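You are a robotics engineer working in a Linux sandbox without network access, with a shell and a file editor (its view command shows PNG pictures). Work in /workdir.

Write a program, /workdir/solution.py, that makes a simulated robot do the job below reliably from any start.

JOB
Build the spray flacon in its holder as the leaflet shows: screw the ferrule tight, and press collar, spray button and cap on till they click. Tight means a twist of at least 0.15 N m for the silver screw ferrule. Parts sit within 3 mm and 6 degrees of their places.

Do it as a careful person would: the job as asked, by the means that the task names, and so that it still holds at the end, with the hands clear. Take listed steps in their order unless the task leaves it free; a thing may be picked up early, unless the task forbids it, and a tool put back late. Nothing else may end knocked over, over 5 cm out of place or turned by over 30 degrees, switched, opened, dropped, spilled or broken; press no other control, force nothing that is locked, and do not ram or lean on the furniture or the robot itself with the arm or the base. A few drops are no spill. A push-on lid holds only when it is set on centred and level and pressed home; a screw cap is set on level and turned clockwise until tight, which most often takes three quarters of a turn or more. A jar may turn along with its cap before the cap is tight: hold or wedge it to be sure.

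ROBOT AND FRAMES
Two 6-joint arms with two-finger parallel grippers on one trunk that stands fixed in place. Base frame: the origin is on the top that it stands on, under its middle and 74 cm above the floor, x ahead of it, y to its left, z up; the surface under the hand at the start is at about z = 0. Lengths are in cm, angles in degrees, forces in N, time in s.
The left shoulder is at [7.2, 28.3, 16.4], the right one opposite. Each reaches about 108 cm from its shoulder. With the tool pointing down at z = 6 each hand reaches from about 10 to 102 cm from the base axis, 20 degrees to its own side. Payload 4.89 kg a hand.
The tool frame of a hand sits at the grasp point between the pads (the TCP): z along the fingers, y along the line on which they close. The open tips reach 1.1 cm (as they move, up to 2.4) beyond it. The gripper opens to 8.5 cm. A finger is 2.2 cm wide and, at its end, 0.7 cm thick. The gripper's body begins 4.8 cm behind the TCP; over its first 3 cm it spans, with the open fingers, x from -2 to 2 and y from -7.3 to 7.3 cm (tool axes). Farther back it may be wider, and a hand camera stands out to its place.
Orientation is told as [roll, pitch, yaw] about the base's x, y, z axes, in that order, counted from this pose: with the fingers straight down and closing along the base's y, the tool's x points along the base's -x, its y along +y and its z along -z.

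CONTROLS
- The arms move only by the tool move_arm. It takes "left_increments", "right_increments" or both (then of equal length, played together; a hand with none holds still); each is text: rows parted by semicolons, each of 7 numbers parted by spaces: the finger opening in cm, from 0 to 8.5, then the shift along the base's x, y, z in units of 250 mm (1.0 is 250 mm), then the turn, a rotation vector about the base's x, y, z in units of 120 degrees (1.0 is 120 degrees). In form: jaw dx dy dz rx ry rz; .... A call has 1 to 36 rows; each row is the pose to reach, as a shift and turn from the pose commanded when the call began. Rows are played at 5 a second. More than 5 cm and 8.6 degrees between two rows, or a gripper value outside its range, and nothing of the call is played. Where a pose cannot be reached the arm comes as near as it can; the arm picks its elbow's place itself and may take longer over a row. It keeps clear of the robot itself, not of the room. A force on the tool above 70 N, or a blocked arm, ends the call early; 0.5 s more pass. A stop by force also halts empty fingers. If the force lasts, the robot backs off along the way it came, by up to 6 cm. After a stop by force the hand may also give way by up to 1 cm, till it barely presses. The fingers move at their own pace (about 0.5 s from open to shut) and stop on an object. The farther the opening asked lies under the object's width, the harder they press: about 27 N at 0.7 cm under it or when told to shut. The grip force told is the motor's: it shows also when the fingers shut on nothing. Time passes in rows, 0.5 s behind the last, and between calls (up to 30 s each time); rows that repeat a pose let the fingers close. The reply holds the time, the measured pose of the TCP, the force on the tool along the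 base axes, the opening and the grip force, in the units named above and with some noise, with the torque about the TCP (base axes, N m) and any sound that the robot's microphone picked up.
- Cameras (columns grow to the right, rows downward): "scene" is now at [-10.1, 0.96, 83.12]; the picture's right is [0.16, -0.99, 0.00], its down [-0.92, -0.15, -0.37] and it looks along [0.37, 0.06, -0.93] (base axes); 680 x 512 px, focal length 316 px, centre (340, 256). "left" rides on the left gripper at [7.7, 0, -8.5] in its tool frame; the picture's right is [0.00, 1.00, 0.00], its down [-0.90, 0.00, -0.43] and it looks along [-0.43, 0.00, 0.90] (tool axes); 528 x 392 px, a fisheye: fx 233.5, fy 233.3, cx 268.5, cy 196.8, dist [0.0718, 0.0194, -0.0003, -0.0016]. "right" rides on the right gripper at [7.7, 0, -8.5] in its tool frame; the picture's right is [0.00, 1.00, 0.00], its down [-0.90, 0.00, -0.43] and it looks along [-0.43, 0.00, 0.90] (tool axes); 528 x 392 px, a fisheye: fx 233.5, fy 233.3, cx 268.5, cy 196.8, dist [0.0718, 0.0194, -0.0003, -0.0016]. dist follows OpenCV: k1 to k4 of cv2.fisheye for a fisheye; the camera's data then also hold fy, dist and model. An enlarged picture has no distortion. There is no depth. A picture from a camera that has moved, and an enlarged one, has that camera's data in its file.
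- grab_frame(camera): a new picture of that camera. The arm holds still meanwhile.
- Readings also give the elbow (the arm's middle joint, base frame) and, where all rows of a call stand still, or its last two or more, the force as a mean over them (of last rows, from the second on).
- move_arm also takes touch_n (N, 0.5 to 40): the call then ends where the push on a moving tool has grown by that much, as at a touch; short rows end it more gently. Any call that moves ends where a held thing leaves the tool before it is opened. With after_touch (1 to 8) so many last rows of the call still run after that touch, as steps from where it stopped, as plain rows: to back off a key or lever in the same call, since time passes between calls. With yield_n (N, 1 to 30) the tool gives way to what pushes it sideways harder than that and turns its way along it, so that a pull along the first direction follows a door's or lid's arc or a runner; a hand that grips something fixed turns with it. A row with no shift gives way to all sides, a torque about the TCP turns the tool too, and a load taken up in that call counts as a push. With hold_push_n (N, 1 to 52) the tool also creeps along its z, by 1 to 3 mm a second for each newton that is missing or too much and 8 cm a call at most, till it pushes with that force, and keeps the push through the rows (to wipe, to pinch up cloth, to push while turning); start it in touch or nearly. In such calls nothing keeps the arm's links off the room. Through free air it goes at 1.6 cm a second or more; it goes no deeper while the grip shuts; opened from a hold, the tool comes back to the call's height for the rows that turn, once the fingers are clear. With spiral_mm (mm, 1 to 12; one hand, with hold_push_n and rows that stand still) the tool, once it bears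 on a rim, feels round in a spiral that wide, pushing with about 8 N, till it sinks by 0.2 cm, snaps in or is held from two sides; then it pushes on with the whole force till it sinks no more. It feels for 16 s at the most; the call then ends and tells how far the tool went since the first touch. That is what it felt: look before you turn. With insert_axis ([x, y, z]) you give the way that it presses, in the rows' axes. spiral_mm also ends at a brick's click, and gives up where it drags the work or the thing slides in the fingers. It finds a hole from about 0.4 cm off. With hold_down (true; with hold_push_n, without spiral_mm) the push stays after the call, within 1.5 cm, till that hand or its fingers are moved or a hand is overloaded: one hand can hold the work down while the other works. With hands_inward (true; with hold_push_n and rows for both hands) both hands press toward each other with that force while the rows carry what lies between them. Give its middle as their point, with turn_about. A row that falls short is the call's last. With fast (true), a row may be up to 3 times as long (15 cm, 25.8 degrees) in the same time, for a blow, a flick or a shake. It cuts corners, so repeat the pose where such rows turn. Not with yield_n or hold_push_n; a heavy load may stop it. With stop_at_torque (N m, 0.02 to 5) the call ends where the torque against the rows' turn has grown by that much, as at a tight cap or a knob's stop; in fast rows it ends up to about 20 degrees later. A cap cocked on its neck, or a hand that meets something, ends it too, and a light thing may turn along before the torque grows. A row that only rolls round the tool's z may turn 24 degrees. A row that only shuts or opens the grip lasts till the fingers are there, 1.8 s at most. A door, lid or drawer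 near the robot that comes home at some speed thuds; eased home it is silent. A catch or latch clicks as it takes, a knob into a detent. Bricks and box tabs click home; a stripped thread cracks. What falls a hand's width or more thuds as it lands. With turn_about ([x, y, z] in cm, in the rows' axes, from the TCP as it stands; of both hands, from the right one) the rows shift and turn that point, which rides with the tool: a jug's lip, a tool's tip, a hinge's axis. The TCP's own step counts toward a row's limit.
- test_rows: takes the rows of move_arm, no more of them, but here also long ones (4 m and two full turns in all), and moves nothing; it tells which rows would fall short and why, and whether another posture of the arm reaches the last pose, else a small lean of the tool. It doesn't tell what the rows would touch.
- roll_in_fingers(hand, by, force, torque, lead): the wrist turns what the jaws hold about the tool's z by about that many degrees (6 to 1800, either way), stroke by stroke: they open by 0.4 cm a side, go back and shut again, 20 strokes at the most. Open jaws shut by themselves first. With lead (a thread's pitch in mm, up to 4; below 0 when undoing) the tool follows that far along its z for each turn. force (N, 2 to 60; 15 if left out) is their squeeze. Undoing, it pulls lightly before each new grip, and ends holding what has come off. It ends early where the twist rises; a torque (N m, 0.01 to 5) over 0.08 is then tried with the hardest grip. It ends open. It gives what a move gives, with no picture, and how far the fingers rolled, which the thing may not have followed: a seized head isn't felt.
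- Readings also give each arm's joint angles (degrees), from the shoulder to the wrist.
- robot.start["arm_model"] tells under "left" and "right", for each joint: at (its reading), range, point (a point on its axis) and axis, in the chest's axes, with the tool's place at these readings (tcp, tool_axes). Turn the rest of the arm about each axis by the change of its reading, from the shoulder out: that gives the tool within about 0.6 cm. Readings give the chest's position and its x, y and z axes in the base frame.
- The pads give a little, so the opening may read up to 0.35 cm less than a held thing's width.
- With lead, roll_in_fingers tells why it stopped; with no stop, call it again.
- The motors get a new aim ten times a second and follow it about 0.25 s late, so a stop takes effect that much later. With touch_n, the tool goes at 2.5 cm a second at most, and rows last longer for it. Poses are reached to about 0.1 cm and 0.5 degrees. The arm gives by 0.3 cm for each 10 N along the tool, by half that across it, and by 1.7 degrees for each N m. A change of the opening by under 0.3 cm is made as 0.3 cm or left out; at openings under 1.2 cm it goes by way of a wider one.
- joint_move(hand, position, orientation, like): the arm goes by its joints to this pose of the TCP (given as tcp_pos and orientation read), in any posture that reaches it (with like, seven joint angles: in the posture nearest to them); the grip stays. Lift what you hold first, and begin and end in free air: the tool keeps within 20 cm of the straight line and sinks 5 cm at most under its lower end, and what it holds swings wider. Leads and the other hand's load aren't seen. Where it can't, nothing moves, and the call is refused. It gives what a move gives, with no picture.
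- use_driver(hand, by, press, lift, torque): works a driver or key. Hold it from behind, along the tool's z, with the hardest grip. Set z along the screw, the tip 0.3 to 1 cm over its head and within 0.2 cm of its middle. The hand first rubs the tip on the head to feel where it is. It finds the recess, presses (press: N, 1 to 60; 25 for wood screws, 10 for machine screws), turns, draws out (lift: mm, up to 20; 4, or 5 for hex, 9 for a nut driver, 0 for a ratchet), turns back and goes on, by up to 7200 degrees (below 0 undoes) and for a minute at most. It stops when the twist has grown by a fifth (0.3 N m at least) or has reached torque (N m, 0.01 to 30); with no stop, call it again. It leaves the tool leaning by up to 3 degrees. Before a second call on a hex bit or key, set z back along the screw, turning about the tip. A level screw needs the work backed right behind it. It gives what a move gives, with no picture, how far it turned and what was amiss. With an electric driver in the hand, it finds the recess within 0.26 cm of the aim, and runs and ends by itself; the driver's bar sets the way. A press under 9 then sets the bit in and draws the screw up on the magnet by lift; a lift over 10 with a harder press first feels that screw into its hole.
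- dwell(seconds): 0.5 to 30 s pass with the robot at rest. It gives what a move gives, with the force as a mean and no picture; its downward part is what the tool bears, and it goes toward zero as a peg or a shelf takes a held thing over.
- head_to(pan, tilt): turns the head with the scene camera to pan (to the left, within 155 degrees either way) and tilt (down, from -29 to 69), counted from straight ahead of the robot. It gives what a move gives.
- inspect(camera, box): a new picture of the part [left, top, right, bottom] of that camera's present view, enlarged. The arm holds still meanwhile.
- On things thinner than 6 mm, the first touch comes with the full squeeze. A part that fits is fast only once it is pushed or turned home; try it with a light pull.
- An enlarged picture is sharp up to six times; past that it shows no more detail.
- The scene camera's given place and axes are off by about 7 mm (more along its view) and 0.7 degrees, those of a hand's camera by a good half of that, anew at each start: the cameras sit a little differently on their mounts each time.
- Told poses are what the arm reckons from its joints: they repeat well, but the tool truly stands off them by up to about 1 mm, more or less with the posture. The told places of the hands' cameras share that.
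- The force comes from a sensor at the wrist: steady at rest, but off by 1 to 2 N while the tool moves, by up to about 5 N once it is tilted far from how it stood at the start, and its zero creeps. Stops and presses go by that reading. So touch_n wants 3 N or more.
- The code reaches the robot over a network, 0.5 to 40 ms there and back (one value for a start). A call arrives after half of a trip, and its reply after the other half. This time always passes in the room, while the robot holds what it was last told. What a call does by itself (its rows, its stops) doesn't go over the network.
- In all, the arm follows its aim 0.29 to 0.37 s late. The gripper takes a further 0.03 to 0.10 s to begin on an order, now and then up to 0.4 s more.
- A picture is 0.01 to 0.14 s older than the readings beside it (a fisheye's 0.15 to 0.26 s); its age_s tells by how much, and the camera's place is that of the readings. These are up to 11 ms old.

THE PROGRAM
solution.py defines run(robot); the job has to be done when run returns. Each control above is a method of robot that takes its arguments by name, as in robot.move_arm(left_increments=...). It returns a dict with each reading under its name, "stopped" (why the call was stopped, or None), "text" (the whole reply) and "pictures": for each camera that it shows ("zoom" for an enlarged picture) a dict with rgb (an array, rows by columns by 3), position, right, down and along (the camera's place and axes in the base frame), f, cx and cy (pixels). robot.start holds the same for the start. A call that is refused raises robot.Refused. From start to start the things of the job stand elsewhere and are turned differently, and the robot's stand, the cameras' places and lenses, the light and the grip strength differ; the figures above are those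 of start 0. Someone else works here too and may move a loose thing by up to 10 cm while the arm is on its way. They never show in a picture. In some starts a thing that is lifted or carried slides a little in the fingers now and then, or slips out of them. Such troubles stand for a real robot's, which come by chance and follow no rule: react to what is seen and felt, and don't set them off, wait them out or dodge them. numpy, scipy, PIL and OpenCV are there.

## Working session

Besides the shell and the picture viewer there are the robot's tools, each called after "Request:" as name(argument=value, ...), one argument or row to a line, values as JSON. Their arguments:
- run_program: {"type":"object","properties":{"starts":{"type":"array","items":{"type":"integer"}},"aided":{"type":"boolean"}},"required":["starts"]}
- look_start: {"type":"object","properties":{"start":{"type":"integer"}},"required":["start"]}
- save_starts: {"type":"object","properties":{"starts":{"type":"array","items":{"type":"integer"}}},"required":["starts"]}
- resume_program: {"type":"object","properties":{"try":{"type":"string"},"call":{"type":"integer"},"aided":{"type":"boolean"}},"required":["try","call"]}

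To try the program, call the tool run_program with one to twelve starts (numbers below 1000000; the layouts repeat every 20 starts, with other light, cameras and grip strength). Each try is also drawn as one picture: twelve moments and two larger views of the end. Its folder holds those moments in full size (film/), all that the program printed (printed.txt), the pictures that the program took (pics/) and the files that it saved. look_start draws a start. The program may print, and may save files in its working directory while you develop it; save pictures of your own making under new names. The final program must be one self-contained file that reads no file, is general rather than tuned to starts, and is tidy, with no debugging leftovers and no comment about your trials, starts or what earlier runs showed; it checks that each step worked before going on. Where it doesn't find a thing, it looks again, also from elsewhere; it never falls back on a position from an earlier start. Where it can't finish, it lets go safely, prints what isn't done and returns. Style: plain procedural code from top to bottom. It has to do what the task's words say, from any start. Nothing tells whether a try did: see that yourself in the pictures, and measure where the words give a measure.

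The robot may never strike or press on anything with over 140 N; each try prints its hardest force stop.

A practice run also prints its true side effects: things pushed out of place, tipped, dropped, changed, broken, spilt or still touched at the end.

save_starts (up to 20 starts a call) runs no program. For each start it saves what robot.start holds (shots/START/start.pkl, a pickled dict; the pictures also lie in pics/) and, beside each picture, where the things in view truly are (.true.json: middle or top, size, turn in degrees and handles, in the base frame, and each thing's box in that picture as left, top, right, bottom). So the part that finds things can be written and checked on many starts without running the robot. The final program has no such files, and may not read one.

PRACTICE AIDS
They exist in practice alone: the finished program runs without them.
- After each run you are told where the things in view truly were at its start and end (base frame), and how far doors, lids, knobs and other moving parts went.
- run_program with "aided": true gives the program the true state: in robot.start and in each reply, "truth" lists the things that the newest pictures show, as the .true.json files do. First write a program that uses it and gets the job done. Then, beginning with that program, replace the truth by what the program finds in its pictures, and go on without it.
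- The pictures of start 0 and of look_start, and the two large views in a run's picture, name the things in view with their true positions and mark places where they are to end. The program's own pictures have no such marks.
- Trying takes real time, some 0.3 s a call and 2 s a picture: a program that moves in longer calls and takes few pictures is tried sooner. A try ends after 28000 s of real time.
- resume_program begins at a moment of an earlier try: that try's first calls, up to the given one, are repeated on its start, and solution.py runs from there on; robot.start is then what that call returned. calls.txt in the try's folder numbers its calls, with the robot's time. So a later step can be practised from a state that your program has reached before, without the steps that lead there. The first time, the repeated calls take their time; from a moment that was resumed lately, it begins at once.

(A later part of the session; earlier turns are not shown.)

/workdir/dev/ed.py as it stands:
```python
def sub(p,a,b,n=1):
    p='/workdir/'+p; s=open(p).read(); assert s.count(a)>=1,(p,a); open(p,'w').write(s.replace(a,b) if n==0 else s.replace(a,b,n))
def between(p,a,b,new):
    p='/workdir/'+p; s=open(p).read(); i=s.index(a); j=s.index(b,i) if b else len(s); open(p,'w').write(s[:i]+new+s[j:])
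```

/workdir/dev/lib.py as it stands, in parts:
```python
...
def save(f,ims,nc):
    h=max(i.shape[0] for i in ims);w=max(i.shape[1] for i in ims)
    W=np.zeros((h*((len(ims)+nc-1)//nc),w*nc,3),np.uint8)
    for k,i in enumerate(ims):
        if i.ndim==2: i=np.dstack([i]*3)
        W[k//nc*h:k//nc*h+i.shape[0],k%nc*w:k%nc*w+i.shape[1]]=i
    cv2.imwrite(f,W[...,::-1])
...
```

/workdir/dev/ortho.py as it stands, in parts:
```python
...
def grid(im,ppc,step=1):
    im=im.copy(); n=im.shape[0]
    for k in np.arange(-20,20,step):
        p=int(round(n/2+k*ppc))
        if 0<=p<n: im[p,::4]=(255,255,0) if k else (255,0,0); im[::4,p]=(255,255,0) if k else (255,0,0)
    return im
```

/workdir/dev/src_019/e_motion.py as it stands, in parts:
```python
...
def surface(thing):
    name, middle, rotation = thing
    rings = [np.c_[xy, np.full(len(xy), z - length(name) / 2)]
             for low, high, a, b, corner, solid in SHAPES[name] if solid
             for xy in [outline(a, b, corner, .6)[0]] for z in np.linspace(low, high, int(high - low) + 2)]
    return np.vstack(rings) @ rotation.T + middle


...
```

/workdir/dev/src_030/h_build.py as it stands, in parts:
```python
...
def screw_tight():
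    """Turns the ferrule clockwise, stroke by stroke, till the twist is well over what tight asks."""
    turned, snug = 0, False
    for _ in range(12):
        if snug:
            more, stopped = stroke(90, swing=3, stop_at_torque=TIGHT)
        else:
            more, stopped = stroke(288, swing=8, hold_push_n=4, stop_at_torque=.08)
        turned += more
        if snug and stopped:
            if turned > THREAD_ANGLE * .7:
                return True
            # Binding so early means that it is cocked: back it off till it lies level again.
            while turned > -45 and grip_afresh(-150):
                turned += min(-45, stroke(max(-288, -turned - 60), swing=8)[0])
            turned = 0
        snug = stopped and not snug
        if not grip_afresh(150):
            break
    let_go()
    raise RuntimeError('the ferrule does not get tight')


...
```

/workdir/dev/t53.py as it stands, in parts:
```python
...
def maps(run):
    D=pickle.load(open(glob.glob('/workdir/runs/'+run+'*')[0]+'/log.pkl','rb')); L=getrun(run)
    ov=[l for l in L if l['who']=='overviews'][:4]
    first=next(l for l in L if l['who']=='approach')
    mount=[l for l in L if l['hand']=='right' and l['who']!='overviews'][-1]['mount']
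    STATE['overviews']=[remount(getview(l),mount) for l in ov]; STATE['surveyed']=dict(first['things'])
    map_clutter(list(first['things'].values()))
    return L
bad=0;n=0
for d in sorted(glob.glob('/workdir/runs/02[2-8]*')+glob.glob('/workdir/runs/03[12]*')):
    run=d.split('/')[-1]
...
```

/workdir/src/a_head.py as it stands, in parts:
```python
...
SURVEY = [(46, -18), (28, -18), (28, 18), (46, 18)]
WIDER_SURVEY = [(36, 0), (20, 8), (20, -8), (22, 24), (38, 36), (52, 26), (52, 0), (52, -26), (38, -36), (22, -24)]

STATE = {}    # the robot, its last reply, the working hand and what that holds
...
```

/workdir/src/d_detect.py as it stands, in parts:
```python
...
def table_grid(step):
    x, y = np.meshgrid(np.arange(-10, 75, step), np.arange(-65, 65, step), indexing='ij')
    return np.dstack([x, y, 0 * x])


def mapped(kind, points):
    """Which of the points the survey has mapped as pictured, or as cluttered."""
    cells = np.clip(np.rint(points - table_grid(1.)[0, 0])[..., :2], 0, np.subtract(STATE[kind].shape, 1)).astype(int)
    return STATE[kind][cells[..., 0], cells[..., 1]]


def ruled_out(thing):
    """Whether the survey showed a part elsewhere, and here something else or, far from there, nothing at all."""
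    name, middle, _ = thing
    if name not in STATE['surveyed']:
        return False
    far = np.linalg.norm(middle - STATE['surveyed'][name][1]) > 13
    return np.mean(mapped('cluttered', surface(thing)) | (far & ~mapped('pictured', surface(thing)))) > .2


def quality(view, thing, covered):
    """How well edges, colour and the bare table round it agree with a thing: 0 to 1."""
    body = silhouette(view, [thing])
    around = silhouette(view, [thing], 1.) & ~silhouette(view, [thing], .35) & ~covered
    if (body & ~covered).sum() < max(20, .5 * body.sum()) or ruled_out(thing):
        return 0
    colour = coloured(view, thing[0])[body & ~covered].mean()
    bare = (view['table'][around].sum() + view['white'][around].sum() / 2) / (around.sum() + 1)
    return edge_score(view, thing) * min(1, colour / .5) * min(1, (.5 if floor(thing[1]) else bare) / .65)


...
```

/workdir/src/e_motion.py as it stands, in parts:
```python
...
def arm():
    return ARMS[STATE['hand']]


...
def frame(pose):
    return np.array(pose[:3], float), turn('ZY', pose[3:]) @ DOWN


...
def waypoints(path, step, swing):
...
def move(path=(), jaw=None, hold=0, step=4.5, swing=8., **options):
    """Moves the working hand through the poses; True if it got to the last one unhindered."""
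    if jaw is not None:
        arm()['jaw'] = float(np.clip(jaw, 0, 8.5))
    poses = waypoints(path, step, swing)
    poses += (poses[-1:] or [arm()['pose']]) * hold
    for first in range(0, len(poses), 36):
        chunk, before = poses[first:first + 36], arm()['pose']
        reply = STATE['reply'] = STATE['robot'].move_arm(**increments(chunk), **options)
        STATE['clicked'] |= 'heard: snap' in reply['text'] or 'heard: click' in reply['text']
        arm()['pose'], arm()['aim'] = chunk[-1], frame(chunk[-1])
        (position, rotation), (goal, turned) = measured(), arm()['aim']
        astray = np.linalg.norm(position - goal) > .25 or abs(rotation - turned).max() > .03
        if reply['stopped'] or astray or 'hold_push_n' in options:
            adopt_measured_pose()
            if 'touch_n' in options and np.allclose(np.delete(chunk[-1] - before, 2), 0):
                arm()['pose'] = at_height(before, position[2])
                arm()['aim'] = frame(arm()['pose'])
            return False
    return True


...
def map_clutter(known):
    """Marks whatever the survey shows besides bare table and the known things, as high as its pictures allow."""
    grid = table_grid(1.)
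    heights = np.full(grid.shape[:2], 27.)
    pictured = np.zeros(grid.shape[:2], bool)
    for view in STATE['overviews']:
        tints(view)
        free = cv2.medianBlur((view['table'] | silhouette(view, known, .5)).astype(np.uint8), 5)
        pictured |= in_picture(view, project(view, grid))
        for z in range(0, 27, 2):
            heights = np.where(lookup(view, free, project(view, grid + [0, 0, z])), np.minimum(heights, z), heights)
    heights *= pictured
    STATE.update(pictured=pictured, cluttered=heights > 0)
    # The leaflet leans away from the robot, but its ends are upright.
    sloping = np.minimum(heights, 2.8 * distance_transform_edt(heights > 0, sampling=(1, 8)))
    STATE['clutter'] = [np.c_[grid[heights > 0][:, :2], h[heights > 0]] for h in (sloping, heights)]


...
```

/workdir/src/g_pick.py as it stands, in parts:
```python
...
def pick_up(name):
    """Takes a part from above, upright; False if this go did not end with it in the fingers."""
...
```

Request:
run_program(
  starts=[400,401,402,403,404,405,407,408,409,412,413,414],
  aided=true,
)

```text
start 400: the program ran to its end; ended at 580 s after 286 calls; force stops 0; side effects: none; picture: runs/033_start400/film.png
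truly, at the start (base frame, cm): leather sleeve middle [25.2, 13.1, 1.8], turned -178.0 degrees; square flacon middle [35.7, -6.0, 4.5], turned -8.0 degrees; gold shoulder plate middle [41.0, 0.1, 0.6], turned 173.0 degrees; blue neck insert middle [27.6, 18.5, 0.8], turned 151.0 degrees; dip tube pump middle [42.0, 20.5, 5.8], turned -90.0 degrees; silver screw ferrule middle [23.6, -8.2, 1.3], turned -94.0 degrees; gold collar middle [23.8, 0.2, 1.6], turned -23.0 degrees; black spray button middle [15.5, 6.0, 0.7], turned -8.0 degrees; walnut cap middle [37.0, -20.8, 1.9], turned 65.0 degrees; flacon leaflet middle [56.2, 7.8, 13.3], turned -90.0 degrees; red hose coupling middle [37.9, 48.5, 0.8], turned -90.0 degrees; red hose coupling middle [37.9, 58.5, 0.8], turned -90.0 degrees; blue hose coupling middle [37.9, 66.5, 0.8], turned -90.0 degrees
truly, at the end (base frame, cm): leather sleeve middle [33.0, 6.5, 2.6], turned -90.0 degrees; square flacon middle [33.1, 6.4, 5.7], turned 90.0 degrees; gold shoulder plate middle [33.1, 6.5, 8.1], turned 90.0 degrees; blue neck insert middle [33.1, 6.4, 10.0], turned 150.0 degrees; dip tube pump middle [33.1, 6.5, 7.7], turned -75.0 degrees; gold collar middle [33.1, 6.4, 10.3], turned -39.0 degrees; walnut cap middle [33.1, 6.4, 11.8], turned 90.0 degrees; flacon leaflet middle [56.6, 7.8, 13.3], turned -89.0 degrees
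The flacon has slipped out of the fingers.
The flacon is built. ['flacon'] ['flacon'] real 1109 cpu 168

start 401: the program ran to its end; ended at 559 s after 303 calls; force stops 0; side effects: none; picture: runs/033_start401/film.png
truly, at the start (base frame, cm): leather sleeve middle [46.1, 37.5, 1.8], turned 71.0 degrees; square flacon middle [21.5, -1.4, 4.5], turned -118.0 degrees; gold shoulder plate middle [29.3, 29.9, 0.6], turned -38.0 degrees; dip tube pump middle [42.0, 20.5, 5.8], turned -90.0 degrees; silver screw ferrule middle [29.2, -19.9, 1.3], turned -104.0 degrees; gold collar middle [30.3, -4.9, 1.6], turned -10.0 degrees; black spray button middle [27.1, 21.9, 0.7], turned -46.0 degrees; walnut cap middle [35.8, -17.3, 1.9], turned 81.0 degrees; flacon leaflet middle [56.7, 6.8, 13.3], turned -95.0 degrees; red hose coupling middle [37.9, 48.5, 0.8], turned -90.0 degrees; red hose coupling middle [37.9, 58.5, 0.8], turned -90.0 degrees; blue hose coupling middle [37.9, 66.5, 0.8], turned -90.0 degrees
truly, at the end (base frame, cm): leather sleeve middle [33.0, 6.5, 2.6], turned 90.0 degrees; square flacon middle [33.1, 6.5, 5.7], turned -90.0 degrees; gold shoulder plate middle [33.0, 6.5, 8.1], turned 90.0 degrees; dip tube pump middle [33.1, 6.4, 7.7], turned -91.0 degrees; gold collar middle [33.1, 6.5, 10.3], turned -9.0 degrees; black spray button middle [33.1, 6.4, 12.9], turned -90.0 degrees; walnut cap middle [33.1, 6.5, 11.8], turned -30.0 degrees; flacon leaflet middle [56.7, 6.8, 13.3], turned -95.0 degrees
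The flacon is built. ['sleeve'] ['sleeve', 'cap'] real 1064 cpu 112

start 402: the program ran to its end; ended at 545 s after 290 calls; force stops 3, the hardest at 82 N; side effects: none; picture: runs/033_start402/film.png
truly, at the start (base frame, cm): leather sleeve middle [22.4, 23.4, 1.8], turned 126.0 degrees; square flacon middle [28.1, 10.6, 4.5], turned 49.0 degrees; gold shoulder plate middle [19.3, 7.3, 0.6], turned 154.0 degrees; blue neck insert middle [27.4, -19.0, 0.8], turned -167.0 degrees; dip tube pump middle [37.0, 10.5, 5.8], turned -90.0 degrees; silver screw ferrule middle [32.4, -19.0, 1.3], turned 159.0 degrees; gold collar middle [8.6, -1.1, 1.6], turned 166.0 degrees; walnut cap middle [28.8, -40.7, 1.9], turned 44.0 degrees; flacon leaflet middle [49.9, -14.2, 13.3], turned -85.0 degrees
truly, at the end (base frame, cm): leather sleeve middle [28.0, -3.5, 2.6], turned 89.0 degrees; square flacon middle [28.0, -3.5, 5.7], turned 89.0 degrees; gold shoulder plate middle [28.0, -3.5, 8.1], turned 89.0 degrees; blue neck insert middle [28.0, -3.5, 10.0], turned 177.0 degrees; dip tube pump middle [27.9, -3.5, 7.7], turned -92.0 degrees; silver screw ferrule middle [28.0, -3.5, 10.4], turned 103.0 degrees; gold collar middle [-6.0, -12.8, 1.7], turned -117.0 degrees; black spray button middle [18.1, -29.3, 0.7], turned -22.0 degrees; walnut cap middle [28.8, -40.7, 1.9], turned 44.0 degrees; red hose coupling middle [32.9, 48.5, 0.8], turned -90.0 degrees; red hose coupling middle [32.9, 38.5, 0.8], turned -90.0 degrees; blue hose coupling middle [32.9, 56.5, 0.8], turned -90.0 degrees
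Stopped: row 1 steps farther than a row can; nothing moved.
Not mounted: collar, button, cap. ['collar'] ['collar'] real 946 cpu 100

start 403: the program ran to its end; ended at 495 s after 274 calls; force stops 0; side effects: none; picture: runs/033_start403/film.png
truly, at the start (base frame, cm): leather sleeve middle [46.9, 22.2, 1.8], turned -5.0 degrees; square flacon middle [24.5, 23.1, 4.5], turned 104.0 degrees; gold shoulder plate middle [4.2, 9.9, 0.6], turned -57.0 degrees; blue neck insert middle [37.5, 12.8, 0.8], turned -28.0 degrees; dip tube pump middle [37.0, 20.5, 5.8], turned -90.0 degrees; silver screw ferrule middle [14.7, -6.1, 1.3], turned 178.0 degrees; gold collar middle [15.4, -13.1, 1.6], turned 135.0 degrees; black spray button middle [30.8, -24.4, 0.7], turned 131.0 degrees; walnut cap middle [16.5, 6.8, 1.9], turned -53.0 degrees; flacon leaflet middle [53.9, -6.6, 13.3], turned -88.0 degrees; red hose coupling middle [32.9, 48.5, 0.8], turned -90.0 degrees; red hose coupling middle [32.9, 58.5, 0.8], turned -90.0 degrees; blue hose coupling middle [32.9, 66.5, 0.8], turned -90.0 degrees
truly, at the end (base frame, cm): leather sleeve middle [28.0, 6.5, 2.6], turned -90.0 degrees; square flacon middle [28.0, 6.5, 5.7], turned 90.0 degrees; gold shoulder plate middle [28.1, 6.6, 8.1], turned -90.0 degrees; blue neck insert middle [28.0, 6.5, 10.0], turned -30.0 degrees; dip tube pump middle [28.0, 6.5, 7.7], turned -92.0 degrees; gold collar middle [28.0, 6.5, 10.3], turned 134.0 degrees; walnut cap middle [28.0, 6.5, 11.8], turned 150.0 degrees; flacon leaflet middle [53.9, -6.6, 13.3], turned -88.0 degrees
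The flacon is built. ['cap'] ['cap'] real 928 cpu 71

start 404: the program ran to its end; ended at 817 s after 287 calls; force stops 0; side effects: none; picture: runs/033_start404/film.png
truly, at the start (base frame, cm): leather sleeve middle [20.0, 8.9, 1.8], turned -102.0 degrees; square flacon middle [22.9, -12.3, 4.5], turned 140.0 degrees; gold shoulder plate middle [39.5, -9.0, 0.6], turned -41.0 degrees; blue neck insert middle [28.8, -24.1, 0.8], turned -94.0 degrees; dip tube pump middle [37.0, 10.5, 5.8], turned -90.0 degrees; silver screw ferrule middle [12.0, -25.2, 1.3], turned -57.0 degrees; gold collar middle [14.7, -1.5, 1.6], turned -168.0 degrees; black spray button middle [31.6, 7.7, 0.7], turned 41.0 degrees; walnut cap middle [35.9, -22.7, 1.9], turned -80.0 degrees; flacon leaflet middle [54.8, -13.6, 13.3], turned -92.0 degrees; red hose coupling middle [32.9, 38.5, 0.8], turned -90.0 degrees
truly, at the end (base frame, cm): leather sleeve middle [19.9, -26.0, 2.0], turned -60.0 degrees; square flacon middle [24.0, -13.5, 4.5], turned 131.0 degrees; gold shoulder plate middle [39.5, -9.0, 0.6], turned -41.0 degrees; blue neck insert middle [28.8, -24.1, 0.8], turned -94.0 degrees; dip tube pump middle [37.0, 10.5, 5.8], turned -90.0 degrees; silver screw ferrule middle [12.0, -25.2, 1.3], turned -57.0 degrees; gold collar middle [14.7, -1.5, 1.6], turned -168.0 degrees; black spray button middle [31.6, 7.7, 0.7], turned 41.0 degrees; walnut cap middle [35.9, -22.7, 1.9], turned -80.0 degrees; flacon leaflet middle [54.8, -13.6, 13.3], turned -92.0 degrees
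Stopped: the sleeve does not go on.
Not mounted: sleeve, flacon, plate, insert, pump, ferrule, collar, button, cap. ['sleeve'] ['sleeve'] real 1125 cpu 130

start 405: the program ran to its end; ended at 568 s after 312 calls; force stops 0; side effects: none; picture: runs/033_start405/film.png
truly, at the start (base frame, cm): leather sleeve middle [10.2, 21.6, 1.8], turned -53.0 degrees; square flacon middle [30.3, -2.0, 4.5], turned 8.0 degrees; gold shoulder plate middle [21.1, -13.5, 0.6], turned -58.0 degrees; blue neck insert middle [16.4, -6.0, 0.8], turned -114.0 degrees; dip tube pump middle [32.0, 15.5, 5.8], turned -90.0 degrees; silver screw ferrule middle [30.8, 11.5, 1.3], turned -168.0 degrees; gold collar middle [9.8, -18.1, 1.6], turned 7.0 degrees; black spray button middle [11.8, 9.6, 0.7], turned 43.0 degrees; walnut cap middle [16.6, -31.4, 1.9], turned 54.0 degrees; flacon leaflet middle [49.4, -4.6, 13.3], turned -93.0 degrees
truly, at the end (base frame, cm): leather sleeve middle [23.0, 1.5, 2.6], turned 89.0 degrees; square flacon middle [23.0, 1.6, 5.7], turned 89.0 degrees; gold shoulder plate middle [23.0, 1.5, 8.1], turned 89.0 degrees; blue neck insert middle [23.1, 1.5, 10.0], turned -119.0 degrees; dip tube pump middle [23.0, 1.5, 7.7], turned -94.0 degrees; silver screw ferrule middle [23.0, 1.6, 10.4], turned 42.0 degrees; gold collar middle [23.0, 1.6, 10.3], turned 8.0 degrees; black spray button middle [23.0, 1.5, 12.9], turned -88.0 degrees; walnut cap middle [23.0, 1.6, 11.8], turned -30.0 degrees; flacon leaflet middle [49.4, -4.6, 13.3], turned -93.0 degrees
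The flacon is built. ['plate'] ['plate', 'cap'] real 1053 cpu 105

start 407: the program ran to its end; ended at 523 s after 304 calls; force stops 0; side effects: none; picture: runs/033_start407/film.png
truly, at the start (base frame, cm): leather sleeve middle [47.3, 31.5, 1.8], turned 123.0 degrees; square flacon middle [36.4, 25.5, 4.5], turned 140.0 degrees; gold shoulder plate middle [29.7, -8.7, 0.6], turned 153.0 degrees; blue neck insert middle [22.3, 5.5, 0.8], turned 53.0 degrees; dip tube pump middle [47.0, 15.5, 5.8], turned -90.0 degrees; silver screw ferrule middle [42.7, -11.0, 1.3], turned -108.0 degrees; gold collar middle [17.5, -1.9, 1.6], turned 53.0 degrees; black spray button middle [48.3, -18.7, 0.7], turned -86.0 degrees; walnut cap middle [27.8, 6.6, 1.9], turned -92.0 degrees; flacon leaflet middle [62.3, -1.8, 13.3], turned -88.0 degrees; red hose coupling middle [42.9, 43.5, 0.8], turned -90.0 degrees; red hose coupling middle [42.9, 53.5, 0.8], turned -90.0 degrees; blue hose coupling middle [42.9, 61.5, 0.8], turned -90.0 degrees
truly, at the end (base frame, cm): leather sleeve middle [38.0, 1.5, 2.6], turned 89.0 degrees; square flacon middle [38.0, 1.5, 5.7], turned 89.0 degrees; gold shoulder plate middle [38.0, 1.5, 8.1], turned 89.0 degrees; blue neck insert middle [38.0, 1.5, 10.0], turned 50.0 degrees; dip tube pump middle [38.0, 1.5, 7.7], turned -89.0 degrees; silver screw ferrule middle [38.0, 1.5, 10.4], turned 26.0 degrees; gold collar middle [38.0, 1.5, 10.3], turned 105.0 degrees; black spray button middle [38.0, 1.5, 12.9], turned -89.0 degrees; walnut cap middle [38.0, 1.5, 11.8], turned -150.0 degrees; flacon leaflet middle [62.3, -1.8, 13.3], turned -88.0 degrees
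The flacon is built. ['cap'] ['collar', 'cap'] real 1023 cpu 100

start 408: the program ran to its end; ended at 628 s after 365 calls; force stops 0; side effects: none; picture: runs/033_start408/film.png
truly, at the start (base frame, cm): leather sleeve middle [11.4, 26.1, 1.8], turned -83.0 degrees; square flacon middle [38.0, 30.5, 4.5], turned 120.0 degrees; gold shoulder plate middle [34.5, 40.7, 0.6], turned -53.0 degrees; blue neck insert middle [21.7, 18.7, 0.8], turned -126.0 degrees; dip tube pump middle [47.0, 25.5, 5.8], turned -90.0 degrees; silver screw ferrule middle [30.3, -5.5, 1.3], turned -169.0 degrees; gold collar middle [56.2, -7.1, 1.6], turned -169.0 degrees; black spray button middle [49.1, 6.0, 0.7], turned -156.0 degrees; walnut cap middle [28.2, 17.0, 1.9], turned -146.0 degrees; red hose coupling middle [42.9, 53.5, 0.8], turned -90.0 degrees; red hose coupling middle [42.9, 63.5, 0.8], turned -90.0 degrees; blue hose coupling middle [42.9, 71.5, 0.8], turned -90.0 degrees; flacon leaflet middle [64.2, 22.0, 13.3], turned -90.0 degrees
truly, at the end (base frame, cm): leather sleeve middle [38.0, 11.5, 2.6], turned -91.0 degrees; square flacon middle [38.0, 11.6, 5.7], turned 89.0 degrees; gold shoulder plate middle [38.0, 11.6, 8.1], turned -91.0 degrees; blue neck insert middle [38.0, 11.6, 10.0], turned -140.0 degrees; dip tube pump middle [38.1, 11.6, 7.7], turned -105.0 degrees; silver screw ferrule middle [38.0, 11.6, 10.4], turned -127.0 degrees; gold collar middle [38.0, 11.6, 10.3], turned -165.0 degrees; black spray button middle [38.1, 11.6, 12.9], turned -91.0 degrees; walnut cap middle [38.0, 11.6, 11.8], turned -150.0 degrees; flacon leaflet middle [64.2, 22.0, 13.3], turned -90.0 degrees
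The flacon is built. ['ferrule'] ['ferrule'] real 1185 cpu 102

start 409: the program ran to its end; ended at 547 s after 278 calls; force stops 0; side effects: none; picture: runs/033_start409/film.png
truly, at the start (base frame, cm): leather sleeve middle [33.1, -7.9, 1.8], turned 91.0 degrees; square flacon middle [42.9, 20.7, 4.5], turned -48.0 degrees; gold shoulder plate middle [10.6, -0.9, 0.6], turned 142.0 degrees; blue neck insert middle [20.8, 3.8, 0.8], turned -80.0 degrees; dip tube pump middle [32.0, 5.5, 5.8], turned -90.0 degrees; silver screw ferrule middle [6.1, -9.0, 1.3], turned -61.0 degrees; gold collar middle [4.4, -21.1, 1.6], turned 46.0 degrees; black spray button middle [33.2, -17.9, 0.7], turned -165.0 degrees; walnut cap middle [17.9, -23.0, 1.9], turned -72.0 degrees; flacon leaflet middle [48.7, -7.9, 13.3], turned -92.0 degrees
truly, at the end (base frame, cm): leather sleeve middle [23.0, -8.5, 2.6], turned 90.0 degrees; square flacon middle [23.0, -8.5, 5.7], turned -90.0 degrees; gold shoulder plate middle [23.0, -8.5, 8.1], turned -90.0 degrees; blue neck insert middle [23.0, -8.5, 10.0], turned -83.0 degrees; dip tube pump middle [23.0, -8.5, 7.7], turned -93.0 degrees; gold collar middle [23.0, -8.5, 10.3], turned 42.0 degrees; black spray button middle [23.0, -8.5, 12.9], turned -92.0 degrees; walnut cap middle [23.0, -8.5, 11.8], turned -150.0 degrees; flacon leaflet middle [48.7, -7.9, 13.3], turned -92.0 degrees
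The flacon is built. ['cap'] ['cap'] real 984 cpu 72

start 412: the program ran to its end; ended at 588 s after 327 calls; force stops 0; side effects: none; picture: runs/033_start412/film.png
truly, at the start (base frame, cm): leather sleeve middle [26.8, 19.3, 1.8], turned -24.0 degrees; square flacon middle [41.4, -0.8, 4.5], turned -44.0 degrees; gold shoulder plate middle [35.2, 32.4, 0.6], turned 159.0 degrees; blue neck insert middle [14.8, 19.3, 0.8], turned -160.0 degrees; dip tube pump middle [47.0, 25.5, 5.8], turned -90.0 degrees; silver screw ferrule middle [29.7, 9.3, 1.3], turned -80.0 degrees; gold collar middle [17.9, -14.9, 1.6], turned 132.0 degrees; black spray button middle [46.5, 10.2, 0.7], turned 162.0 degrees; walnut cap middle [49.6, -2.8, 1.9], turned 140.0 degrees; flacon leaflet middle [65.3, 10.3, 13.3], turned -90.0 degrees; red hose coupling middle [42.9, 53.5, 0.8], turned -90.0 degrees; red hose coupling middle [42.9, 63.5, 0.8], turned -90.0 degrees; blue hose coupling middle [42.9, 71.5, 0.8], turned -90.0 degrees
truly, at the end (base frame, cm): leather sleeve middle [38.0, 11.5, 2.6], turned -91.0 degrees; square flacon middle [38.1, 11.4, 5.7], turned -91.0 degrees; gold shoulder plate middle [38.1, 11.4, 8.1], turned 89.0 degrees; blue neck insert middle [38.1, 11.4, 10.0], turned -159.0 degrees; dip tube pump middle [38.1, 11.4, 7.7], turned -90.0 degrees; silver screw ferrule middle [38.1, 11.4, 10.4], turned -28.0 degrees; gold collar middle [38.1, 11.4, 10.3], turned 163.0 degrees; black spray button middle [38.1, 11.4, 12.9], turned -87.0 degrees; walnut cap middle [38.1, 11.4, 11.8], turned 90.0 degrees; flacon leaflet middle [65.3, 10.3, 13.3], turned -90.0 degrees
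The flacon is built. ['sleeve'] ['sleeve'] real 1150 cpu 117

start 413: the program ran to its end; ended at 569 s after 302 calls; force stops 0; side effects: none; picture: runs/033_start413/film.png
truly, at the start (base frame, cm): leather sleeve middle [25.6, -20.8, 1.8], turned 110.0 degrees; square flacon middle [23.1, 12.2, 4.5], turned 80.0 degrees; gold shoulder plate middle [10.4, -2.2, 0.6], turned 104.0 degrees; blue neck insert middle [29.4, 16.7, 0.8], turned -93.0 degrees; dip tube pump middle [42.0, 5.5, 5.8], turned -90.0 degrees; silver screw ferrule middle [32.0, -31.2, 1.3], turned 78.0 degrees; gold collar middle [26.2, 2.5, 1.6], turned -133.0 degrees; black spray button middle [25.4, -34.1, 0.7], turned 150.0 degrees; walnut cap middle [25.8, -40.6, 1.9], turned -63.0 degrees; flacon leaflet middle [57.8, -0.3, 13.3], turned -91.0 degrees; red hose coupling middle [37.9, 33.5, 0.8], turned -90.0 degrees
truly, at the end (base frame, cm): leather sleeve middle [33.0, -8.6, 2.6], turned 90.0 degrees; square flacon middle [33.0, -8.6, 5.7], turned 90.0 degrees; gold shoulder plate middle [33.0, -8.6, 8.1], turned -90.0 degrees; blue neck insert middle [33.1, -8.6, 10.0], turned -90.0 degrees; dip tube pump middle [33.0, -8.6, 7.7], turned -87.0 degrees; silver screw ferrule middle [33.0, -8.6, 10.4], turned 65.0 degrees; gold collar middle [33.0, -8.6, 10.3], turned -118.0 degrees; black spray button middle [33.0, -8.6, 12.9], turned -91.0 degrees; walnut cap middle [33.0, -8.6, 11.8], turned -30.0 degrees; flacon leaflet middle [57.8, -0.3, 13.3], turned -91.0 degrees
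The flacon is built. ['plate'] ['plate'] real 1073 cpu 132

start 414: the program ran to its end; ended at 445 s after 245 calls; force stops 0; side effects: none; picture: runs/033_start414/film.png
truly, at the start (base frame, cm): leather sleeve middle [30.8, 33.4, 1.8], turned 13.0 degrees; square flacon middle [38.8, 21.1, 4.5], turned 105.0 degrees; gold shoulder plate middle [30.2, 18.8, 0.6], turned -120.0 degrees; blue neck insert middle [19.0, -1.7, 0.8], turned -50.0 degrees; dip tube pump middle [47.0, 20.5, 5.8], turned -90.0 degrees; silver screw ferrule middle [26.7, 3.8, 1.3], turned -128.0 degrees; gold collar middle [45.6, 2.5, 1.6], turned -123.0 degrees; black spray button middle [34.1, -8.7, 0.7], turned -161.0 degrees; walnut cap middle [45.8, -9.9, 1.9], turned 58.0 degrees; flacon leaflet middle [64.4, 13.1, 13.3], turned -86.0 degrees; red hose coupling middle [42.9, 48.5, 0.8], turned -90.0 degrees; red hose coupling middle [42.9, 58.5, 0.8], turned -90.0 degrees; blue hose coupling middle [42.9, 66.5, 0.8], turned -90.0 degrees
truly, at the end (base frame, cm): leather sleeve middle [38.0, 6.4, 2.6], turned 90.0 degrees; square flacon middle [38.1, 6.4, 5.7], turned 90.0 degrees; gold shoulder plate middle [38.1, 6.4, 8.1], turned -90.0 degrees; blue neck insert middle [38.1, 6.4, 10.0], turned -47.0 degrees; dip tube pump middle [38.1, 6.4, 7.7], turned -90.0 degrees; silver screw ferrule middle [38.1, 6.4, 10.4], turned -110.0 degrees; gold collar middle [38.1, 6.4, 10.3], turned -136.0 degrees; black spray button middle [38.1, 6.4, 12.9], turned -89.0 degrees; walnut cap middle [38.1, 6.4, 11.8], turned 30.0 degrees; flacon leaflet middle [64.4, 13.1, 13.3], turned -86.0 degrees
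The flacon is built. ['sleeve'] ['sleeve'] real 873 cpu 82
```

```bash
cd /workdir; grep -h "likeliest_pose" runs/033*/trace.txt | cut -c1-160; for s in 402; do echo == $s; awk '/DROP/{f=1} f' runs/033_start$s/trace.txt | grep -v "best_sighting.*None\|look #.*overviews\|refine\|likeliest_rest" | grep -v "mv .*{}  *\[" | cut -c1-330 | tail -32; done
```

```text
 201.9 likeliest_pose ((view, view, view), flacon, [42.97  3.31  1.6 ]) -> (0.63, flacon@[42.3   9.33  1.72] y106.0 t88.7)
 372.9 likeliest_pose ((view, view, view), collar, [28.02 -3.5   1.18]) -> (0.16, collar@[26.44  1.27  1.91] y-87.8 t75.1)
 471.2 likeliest_pose ((view, view, view), collar, [28.02 -3.5   1.18]) -> (0.15, collar@[26.41 -8.37  1.78] y92.8 t75.6)
 170.4 likeliest_pose ((view, view), plate, [32.95 -8.42  8.1 ]) -> (0.45, plate@[ 29.99 -10.01   4.81] y-173.4 t86.9)
== 402
 364.2 look #43 find_askew
 368.6 look #44 find_askew
 372.9 look #45 find_askew
 372.9 likeliest_pose ((view, view, view), collar, [28.02 -3.5   1.18]) -> (0.16, collar@[26.44  1.27  1.91] y-87.8 t75.1)
 428.3    mv r [38. 36. 40.  0.  0.] {} STOP [37.96, 35.87, 28.89] [0.3, -0.1, 0.0] F [0.6, 0.4, 0.1] T 0.0 w 8.51 0.0 ['right hand out of reach, approached as far as the arm can: row 1 (row 1: joint 3 at its end (1 is at the shoulder); short by 3.1 cm and 0.0 degrees)']
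 462.6 look #61 find_askew
 466.9 look #62 find_askew
 471.2 look #63 find_askew
 471.2 likeliest_pose ((view, view, view), collar, [28.02 -3.5   1.18]) -> (0.15, collar@[26.41 -8.37  1.78] y92.8 t75.6)
 507.3    unreachable left [ 52. -26.  28.   0.   0.]
 507.3    unreachable left [52. 26. 28.  0.  0.]
 514.0 best_sighting ((view), collar) -> collar@[59.83 48.88  1.62] y-155.5 t97.0
 514.0 search_for (collar) -> None
 514.0 choose_grasp (collar@[59.83 48.88  1.62] y-155.5 t97.0) -> ([60.31 49.1   2.63 24.46  0.  ], 3.60)
 516.9    mv l [60.31 49.1  21.07 24.46  0.  ] {} STOP [57.31, 47.28, 28.17] [0.1, 0.3, 21.8] F [-2.3, -1.0, 1.3] T 0.02 w 5.05 0.2 ['stopped in row 7 (left hand): the force on the tool passed its limit at 70 N (the readings are from after the stop); the commanded pose is now the measured one']
 516.9 look #72 approach ('red hose coupling', [32.9, 48.5, 0.8], 90)
 516.9 sight (view, collar) -> (0.00, collar@[58.46 47.87  1.62] y83.1 t97.0)
 522.6    mv l [ 57.31  47.28  28.17 141.8    0.  ] {} STOP [58.3, 45.91, 27.84] [0.4, -7.4, 128.6] F [-0.4, -1.0, 0.0] T -0.05 w 5.05 0.1 ['stopped in row 16 (left hand): the force on the tool passed its limit at 82 N (the readings are from after the stop); the commanded pose is now the measured one']
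 522.6    unreachable left [ 57.31  47.28  28.17 -98.2    0.  ]
 522.6 leaning (collar@[59.83 48.88  1.62] y-155.5 t97.0) -> False
 527.4    mv l [58.3  45.91 28.    0.    0.  ] {} STOP [57.84, 45.86, 28.07] [0.0, 2.6, 2.4] F [-21.2, -0.7, 2.9] T 0.93 w 8.51 0.0 
 528.7    mv l [58.3  45.91 28.    0.    0.  ] {} STOP [57.77, 45.9, 28.02] [0.2, 0.8, 1.7] F [-41.6, -2.3, 4.6] T 1.83 w 8.55 0.2 
 531.0    mv l [52. 26. 28.  0.  0.] {} STOP [53.05, 25.98, 27.95] [-0.1, -1.7, -2.7] F [-0.1, 0.1, -0.2] T -0.01 w 8.51 0.0 
 534.5 best_sighting ((view), collar) -> collar@[57.43 47.88  1.47] y0.0 t180.0
 534.5 search_for (collar) -> None
 534.5 choose_grasp (collar@[57.43 47.88  1.47] y0.0 t180.0) -> ([ 57.43  47.88   2.52 150.     0.  ], 3.60)
 540.7    mv l [ 57.43  47.88  16.52 150.     0.  ] {} STOP [56.63, 47.39, 28.29] [-4.1, 1.2, 150.0] F [-4.5, -0.9, 1.9] T 0.07 w 5.12 0.0 ['stopped in row 21 (left hand): the force on the tool passed its limit at 70 N (the readings are from after the stop); the commanded pose is now the measured one']
 540.7 look #75 approach ('red hose coupling', [32.9, 48.5, 0.8], 90)
 540.7 sight (view, collar) -> (0.00, collar@[57.36 49.5   1.62] y-165.7 t97.0)
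 540.7    unreachable left [ 56.63  47.39  28.29 -90.     0.  ]
Stopped: row 1 steps farther than a row can; nothing moved.
Not mounted: collar, button, cap.
```

```bash
cd /workdir && for s in 404; do echo == $s; awk '/DROP/{f=1} f' runs/033_start$s/trace.txt | grep -v "best_sighting.*None\|look #.*overviews\|refine\|likeliest_rest\|leaning" | grep -v "mv .*{}  *\[" | cut -c1-200 | head -75; done
```

```text
== 404
  98.0 DROP sleeve@[25.03 -5.75  5.63] y94.7 t0.1
  99.6    mv l  {'jaw': 5.4}  [25.02, -5.68, 8.04] [0.0, -0.1, -85.4] F [-0.1, 0.0, 0.3] T -0.01 w 5.4 0.1 
 101.0    mv l  {'jaw': 0}  [25.02, -5.68, 8.04] [0.0, -0.1, -85.4] F [-0.1, 0.3, 0.2] T -0.01 w 0.0 27.5 
The sleeve has slipped out of the fingers.
 105.2 best_sighting ((view), sleeve) -> sleeve@[19.36 -7.    1.77] y117.4 t180.0
 105.2 search_for (sleeve) -> None
 105.2 choose_grasp (sleeve@[19.36 -7.    1.77] y117.4 t180.0) -> ([ 19.36  -7.     2.49 -62.6    0.  ], 3.90)
 110.6 look #15 approach ('leather sleeve', [19.3, -7.0, 2.0], 90)
 110.6 sight (view, sleeve) -> (0.73, sleeve@[19.39 -7.04  1.95] y-156.0 t90.0)
 110.6 choose_grasp (sleeve@[19.39 -7.04  1.95] y-156.0 t90.0) -> ([19.88 -6.82  2.73 24.04  0.  ], 5.50)
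 117.8 look #16 approach ('leather sleeve', [19.3, -7.0, 2.0], 90)
 117.8 sight (view, sleeve) -> (0.68, sleeve@[19.37 -6.88  1.95] y-156.0 t90.0)
 117.8 relocate (left, sleeve@[19.37 -6.88  1.95] y-156.0 t90.0, ()) -> False
 117.8 relocate (right, sleeve@[19.37 -6.88  1.95] y-156.0 t90.0, ()) -> False
 117.8 choose_grasp (sleeve@[19.37 -6.88  1.95] y-156.0 t90.0) -> ([19.86 -6.66  2.73 24.05  0.  ], 5.50)
 130.2    mv l [19.86 -6.66  2.73 24.05  0.  ] {'touch_n': 6} STOP [19.89, -6.73, 7.34] [-0.1, -0.1, 24.0] F [-0.2, 0.4, 0.3] T -0.01 w 7.05 0.1 ['stopped in row 3 (left hand): TOUCH; ']
 131.6 relocate (left, sleeve@[19.37 -6.88  1.95] y-156.0 t90.0, ((0, [19.86 -6.66  2.73 24.05  0.  ], 5.50, 0.00))) -> True
 131.6 pick_up (sleeve) -> False
 131.6 choose_grasp (sleeve@[19.37 -6.88  1.95] y-156.0 t90.0) -> ([  19.86   -6.66    2.73 -155.95    0.  ], 5.50)
 137.7 look #17 approach ('leather sleeve', [19.3, -7.0, 2.0], 90)
 137.7 sight (view, sleeve) -> (0.82, sleeve@[19.29 -7.02  1.95] y23.8 t90.0)
 137.7 relocate (left, sleeve@[19.29 -7.02  1.95] y23.8 t90.0, ()) -> False
 137.7 relocate (right, sleeve@[19.29 -7.02  1.95] y23.8 t90.0, ()) -> False
 137.7 choose_grasp (sleeve@[19.29 -7.02  1.95] y23.8 t90.0) -> ([  18.8    -7.24    2.73 -156.19    0.  ], 5.50)
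 150.8    mv l [  18.8    -7.24    2.73 -156.19    0.  ] {'touch_n': 6} STOP [18.88, -7.31, 5.99] [0.3, 0.1, -156.4] F [-0.4, 0.2, 0.7] T -0.02 w 6.88 0.3 ['stopped in row 5 (left hand): TOUCH; ']
 151.6 relocate (left, sleeve@[19.29 -7.02  1.95] y23.8 t90.0, ((0, [  18.8    -7.24    2.73 -156.19    0.  ], 5.50, 0.00))) -> True
 151.6 pick_up (sleeve) -> False
 168.7    unreachable right [ 18.8   -7.24   2.73 203.81   0.  ]
 177.8 choose_grasp (sleeve@[19.29 -7.02  1.95] y23.8 t90.0) -> ([  18.8    -7.24    2.73 -156.19    0.  ], 5.50)
 185.8 look #18 approach ('leather sleeve', [19.3, -7.0, 2.0], 90)
 185.8 sight (view, sleeve) -> (0.70, sleeve@[19.26 -6.93  1.95] y23.9 t90.0)
 185.8 relocate (left, sleeve@[19.26 -6.93  1.95] y23.9 t90.0, ()) -> False
 185.8 relocate (right, sleeve@[19.26 -6.93  1.95] y23.9 t90.0, ()) -> False
 205.1    unreachable right [ 18.78  -7.15   2.73 203.9    0.  ]
 214.9 choose_grasp (sleeve@[19.26 -6.93  1.95] y23.9 t90.0) -> ([  18.78   -7.15    2.73 -156.1     0.  ], 5.50)
 214.9    unreachable left [  19.47  -22.      2.73 -180.      0.  ]
 231.1    mv l [  18.78   -7.15    2.73 -156.1     0.  ] {'touch_n': 6} STOP [18.74, -7.14, 4.93] [0.1, 0.1, -156.0] F [-0.1, 0.0, 1.2] T 0.01 w 6.88 0.1 ['stopped in row 7 (left hand): TOUCH; ']
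 231.9 relocate (left, sleeve@[19.26 -6.93  1.95] y23.9 t90.0, ((0, [  18.78   -7.15    2.73 -156.1     0.  ], 5.50, 0.00))) -> True
 231.9 pick_up (sleeve) -> False
 249.2    unreachable right [ 18.78  -7.15   2.73 203.9    0.  ]
 259.0 choose_grasp (sleeve@[19.26 -6.93  1.95] y23.9 t90.0) -> ([18.78 -7.15  2.73 23.9   0.  ], 5.50)
 263.9 look #19 approach ('leather sleeve', [19.3, -7.0, 2.0], 90)
 263.9 sight (view, sleeve) -> (0.81, sleeve@[19.38 -6.9   1.95] y-155.9 t90.0)
 263.9 relocate (left, sleeve@[19.38 -6.9   1.95] y-155.9 t90.0, ()) -> False
 263.9 relocate (right, sleeve@[19.38 -6.9   1.95] y-155.9 t90.0, ()) -> False
 282.8    unreachable right [ 19.87  -6.68   2.73 204.12   0.  ]
 293.5 choose_grasp (sleeve@[19.38 -6.9   1.95] y-155.9 t90.0) -> ([19.87 -6.68  2.73 24.12  0.  ], 5.50)
 306.1    mv l [19.87 -6.68  2.73 24.12  0.  ] {'touch_n': 6} STOP [19.95, -6.7, 5.97] [-0.1, 0.1, 24.4] F [-0.3, -0.1, 0.6] T -0.01 w 6.88 0.1 ['stopped in row 5 (left hand): TOUCH; ']
 306.9 relocate (left, sleeve@[19.38 -6.9   1.95] y-155.9 t90.0, ((0, [19.87 -6.68  2.73 24.12  0.  ], 5.50, 0.00))) -> True
 306.9 pick_up (sleeve) -> False
 321.1    unreachable right [ 19.87  -6.68   2.73 204.12   0.  ]
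 330.8 choose_grasp (sleeve@[19.38 -6.9   1.95] y-155.9 t90.0) -> ([20.41 -6.44  2.45 24.12 50.  ], 5.50)
 335.6 look #20 approach ('leather sleeve', [19.3, -7.0, 2.0], 90)
 335.6 sight (view, sleeve) -> (0.79, sleeve@[19.4  -6.97  1.95] y23.8 t90.0)
 335.6 relocate (left, sleeve@[19.4  -6.97  1.95] y23.8 t90.0, ()) -> False
 335.6 relocate (right, sleeve@[19.4  -6.97  1.95] y23.8 t90.0, ()) -> False
 352.8    unreachable right [ 18.91  -7.19   2.73 203.8    0.  ]
 361.9 choose_grasp (sleeve@[19.4  -6.97  1.95] y23.8 t90.0) -> ([  19.21   -7.05    2.66 -156.2   -25.  ], 5.50)
 374.7    mv l [  19.21   -7.05    2.66 -156.2   -25.  ] {'touch_n': 6} STOP [19.19, -7.02, 6.56] [0.0, -25.0, -156.4] F [-1.6, 0.2, 1.0] T 0.04 w 6.88 0.1 ['stopped in row 4 (left hand): TOUCH; ']
 375.7 relocate (left, sleeve@[19.4  -6.97  1.95] y23.8 t90.0, ((0, [  19.21   -7.05    2.66 -156.2   -25.  ], 5.50, -25.00))) -> True
 375.7 pick_up (sleeve) -> False
 393.5    unreachable right [ 18.91  -7.19   2.73 203.8    0.  ]
 403.1 choose_grasp (sleeve@[19.4  -6.97  1.95] y23.8 t90.0) -> ([19.27 -7.03  2.63 23.8  30.  ], 5.50)
 408.0 look #21 approach ('leather sleeve', [19.3, -7.0, 2.0], 90)
 408.0 sight (view, sleeve) -> (0.85, sleeve@[19.37 -6.87  1.95] y-156.3 t90.0)
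 408.0 relocate (left, sleeve@[19.37 -6.87  1.95] y-156.3 t90.0, ()) -> False
 408.0 relocate (right, sleeve@[19.37 -6.87  1.95] y-156.3 t90.0, ()) -> False
 424.4    unreachable right [ 19.86  -6.66   2.73 203.68   0.  ]
 433.4 choose_grasp (sleeve@[19.37 -6.87  1.95] y-156.3 t90.0) -> ([20.41 -6.42  2.45 23.68 50.  ], 5.50)
 444.6    mv l [20.41 -6.42  2.45 23.68 50.  ] {'touch_n': 6} STOP [20.44, -6.46, 5.3] [0.3, 50.3, 23.7] F [-3.0, 0.6, 0.8] T 0.14 w 6.88 0.0 ['stopped in row 7 (left hand): TOUCH; ']
 445.5 relocate (left, sleeve@[19.37 -6.87  1.95] y-156.3 t90.0, ((0, [20.41 -6.42  2.45 23.68 50.  ], 5.50, 50.00))) -> True
 445.5 pick_up (sleeve) -> False
 459.1    unreachable right [ 19.86  -6.66   2.73 203.68   0.  ]
 468.2 choose_grasp (sleeve@[19.37 -6.87  1.95] y-156.3 t90.0) -> ([20.22 -6.5   2.63 23.68 30.  ], 5.50)
 473.0 look #22 approach ('leather sleeve', [19.3, -7.0, 2.0], 90)
```

```bash
cd /workdir && tail -22 runs/033_start404/trace.txt | grep -v "mv .*{}  *\[" | cut -c1-200; python - <<'E'
exec(open('dev/ed.py').read())
sub('src/e_motion.py',"    STATE.update(pictured=pictured, cluttered=heights > 0)\n","""    ahead = grid[..., 0] > 25
    behind = np.maximum.accumulate(ahead & (heights > 8), axis=0)
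    STATE.update(cluttered=heights > 0, unknown=behind | (ahead & ~pictured))
""")
between('src/d_detect.py',"def mapped(kind, points):","def quality(",'''def mapped(kind, points):
    """Which of the points the survey has mapped as cluttered, or as unknown: out of sight or behind clutter."""
    cells = np.clip(np.rint(points - table_grid(1.)[0, 0])[..., :2], 0, np.subtract(STATE[kind].shape, 1)).astype(int)
    return STATE[kind][cells[..., 0], cells[..., 1]]


def ruled_out(thing):
    """Whether a part that the survey showed elsewhere would be in clutter, or far off on unknown ground."""
    name, middle, _ = thing
    if name not in STATE['surveyed']:
        return False
    far = np.linalg.norm(middle - STATE['surveyed'][name][1]) > 13
    return np.mean(mapped('cluttered', surface(thing)) | (far & mapped('unknown', surface(thing)))) > .2


''')
sub('src/e_motion.py',"""    poses = waypoints(path, step, swing)
    poses += (poses[-1:]""","""    canted = abs(frame(arm()['pose'])[1] - arm()['aim'][1]).max() > .009
    poses = [arm()['pose']] * int(canted) + waypoints(path, step, swing)
    poses += (poses[-1:]""")
sub('src/a_head.py',"WIDER_SURVEY = [(36, 0), (20, 8), (20, -8), (22, 24), (38, 36), (52, 26), (52, 0), (52, -26), (38, -36), (22, -24)]",
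"WIDER_SURVEY = [(36, 0), (52, 0)] + [(x, side * y) for x, y in ((20, 8), (22, 24), (38, 36), (52, 26), (9, 20))\n                                     for side in (1, -1)]")
sub('src/h_build.py',"""    for _ in range(12):
        if pick_up(name)""","""    for _ in range(20):
        if pick_up(name)""")
E
cat >> dev/t53.py <<'E'
ims=[]
for run,pts in (('033_start402',[(59.8,48.9),(57.4,47.9),(-6,-12.8)]),('032_start206',[(54.4,57.8)]),('033_start408',[]),('033_start409',[]),('033_start413',[]),('033_start414',[])):
    maps(run); print([bool(ruled_out(('collar',np.array([*p,1.5]),np.eye(3)))) for p in pts])
    im=np.full((85,130,3),255,np.uint8); im[STATE['unknown']]=(150,150,255); im[STATE['cluttered']]=0
    for x,y in pts: im[int(x+10),int(y+65)]=(255,0,0)
    for t in STATE['surveyed'].values(): im[int(t[1][0]+10),int(t[1][1]+65)]=(0,160,0)
    ims.append(np.pad(cv2.resize(im[::-1,::-1],None,fx=4,fy=4,interpolation=0),((2,2),(2,2),(0,0))))
save('/workdir/pics/show.png',ims,3)
E
sed -i "s#runs/02\[2-8\]\*#runs/02[68]*#; s#runs/03\[12\]\*#runs/03[23]*#" dev/t53.py; timeout 560 python dev/t53.py 2>&1 | tail -30
```

```text
 795.7 sight (view, sleeve) -> (0.83, sleeve@[ 16.09 -17.96   1.95] y-150.2 t90.0)
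 795.7 leaning (sleeve@[ 16.22 -17.89   1.95] y29.7 t90.1) -> False
 795.7 leaning (sleeve@[ 16.09 -17.96   1.95] y-150.2 t90.0) -> False
 795.7 relocate (left, sleeve@[ 16.09 -17.96   1.95] y-150.2 t90.0, ()) -> False
 795.7 relocate (right, sleeve@[ 16.09 -17.96   1.95] y-150.2 t90.0, ()) -> False
 795.7 choose_grasp (sleeve@[ 16.09 -17.96   1.95] y-150.2 t90.0) -> ([ 16.55 -17.69   2.73  29.76   0.  ], 5.50)
 806.9    mv l [ 16.55 -17.69   2.73  29.76   0.  ] {'touch_n': 6}  [16.57, -17.73, 2.74] [0.0, 0.0, 29.8] F [-0.3, -0.3, 0.6] T 0.01 w 8.47 0.0 
 806.9 look #28 between_fingers
 806.9    refine between_fingers 0.70 sleeve@[ 16.09 -17.91   1.95] y-149.8 t90.0 d [0.   0.05 0.  ]
 806.9 between_fingers (sleeve@[ 16.09 -17.96   1.95] y-150.2 t90.0) -> sleeve@[ 16.09 -17.91   1.95] y-149.8 t90.0
 808.9    mv l  {'jaw': 0}  [16.57, -17.73, 2.77] [0.1, 0.0, 29.8] F [0.0, -0.4, 0.7] T 0.0 w 5.47 33.7 
 813.6    mv l [ 20.46 -25.73   1.73  30.     0.  ] {'touch_n': 4} STOP [20.45, -25.72, 2.74] [0.1, 0.0, 29.8] F [-0.2, -0.7, 1.0] T -0.02 w 5.47 33.1 ['stopped in row 8 (left hand): TOUCH; ']
 814.8    mv l  {'jaw': 6.869999999999999}  [20.44, -25.72, 2.73] [0.1, 0.0, 29.8] F [-0.4, -0.8, 0.5] T -0.02 w 6.92 0.0 
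 816.2 relocate (left, sleeve@[ 16.09 -17.96   1.95] y-150.2 t90.0, ((0, [ 16.55 -17.69   2.73  29.76   0.  ], 5.50, 0.00))) -> True
 816.2 pick_up (sleeve) -> False
Stopped: the sleeve does not go on.
Not mounted: sleeve, flacon, plate, insert, pump, ferrule, collar, button, cap.
032_start206 [((54.4, 57.8, 1.6), True), ((69.2, 57.6, 2.4), True)]
032_start216 [((58.5, 11.2, 2.4), False), ((54.8, -21.7, 2.4), True), ((55, 24, 2.4), True), ((55.3, 26.8, 1.6), True)]
425 0
[True, True, False]
[True]
[]
[]
[]
[]
```

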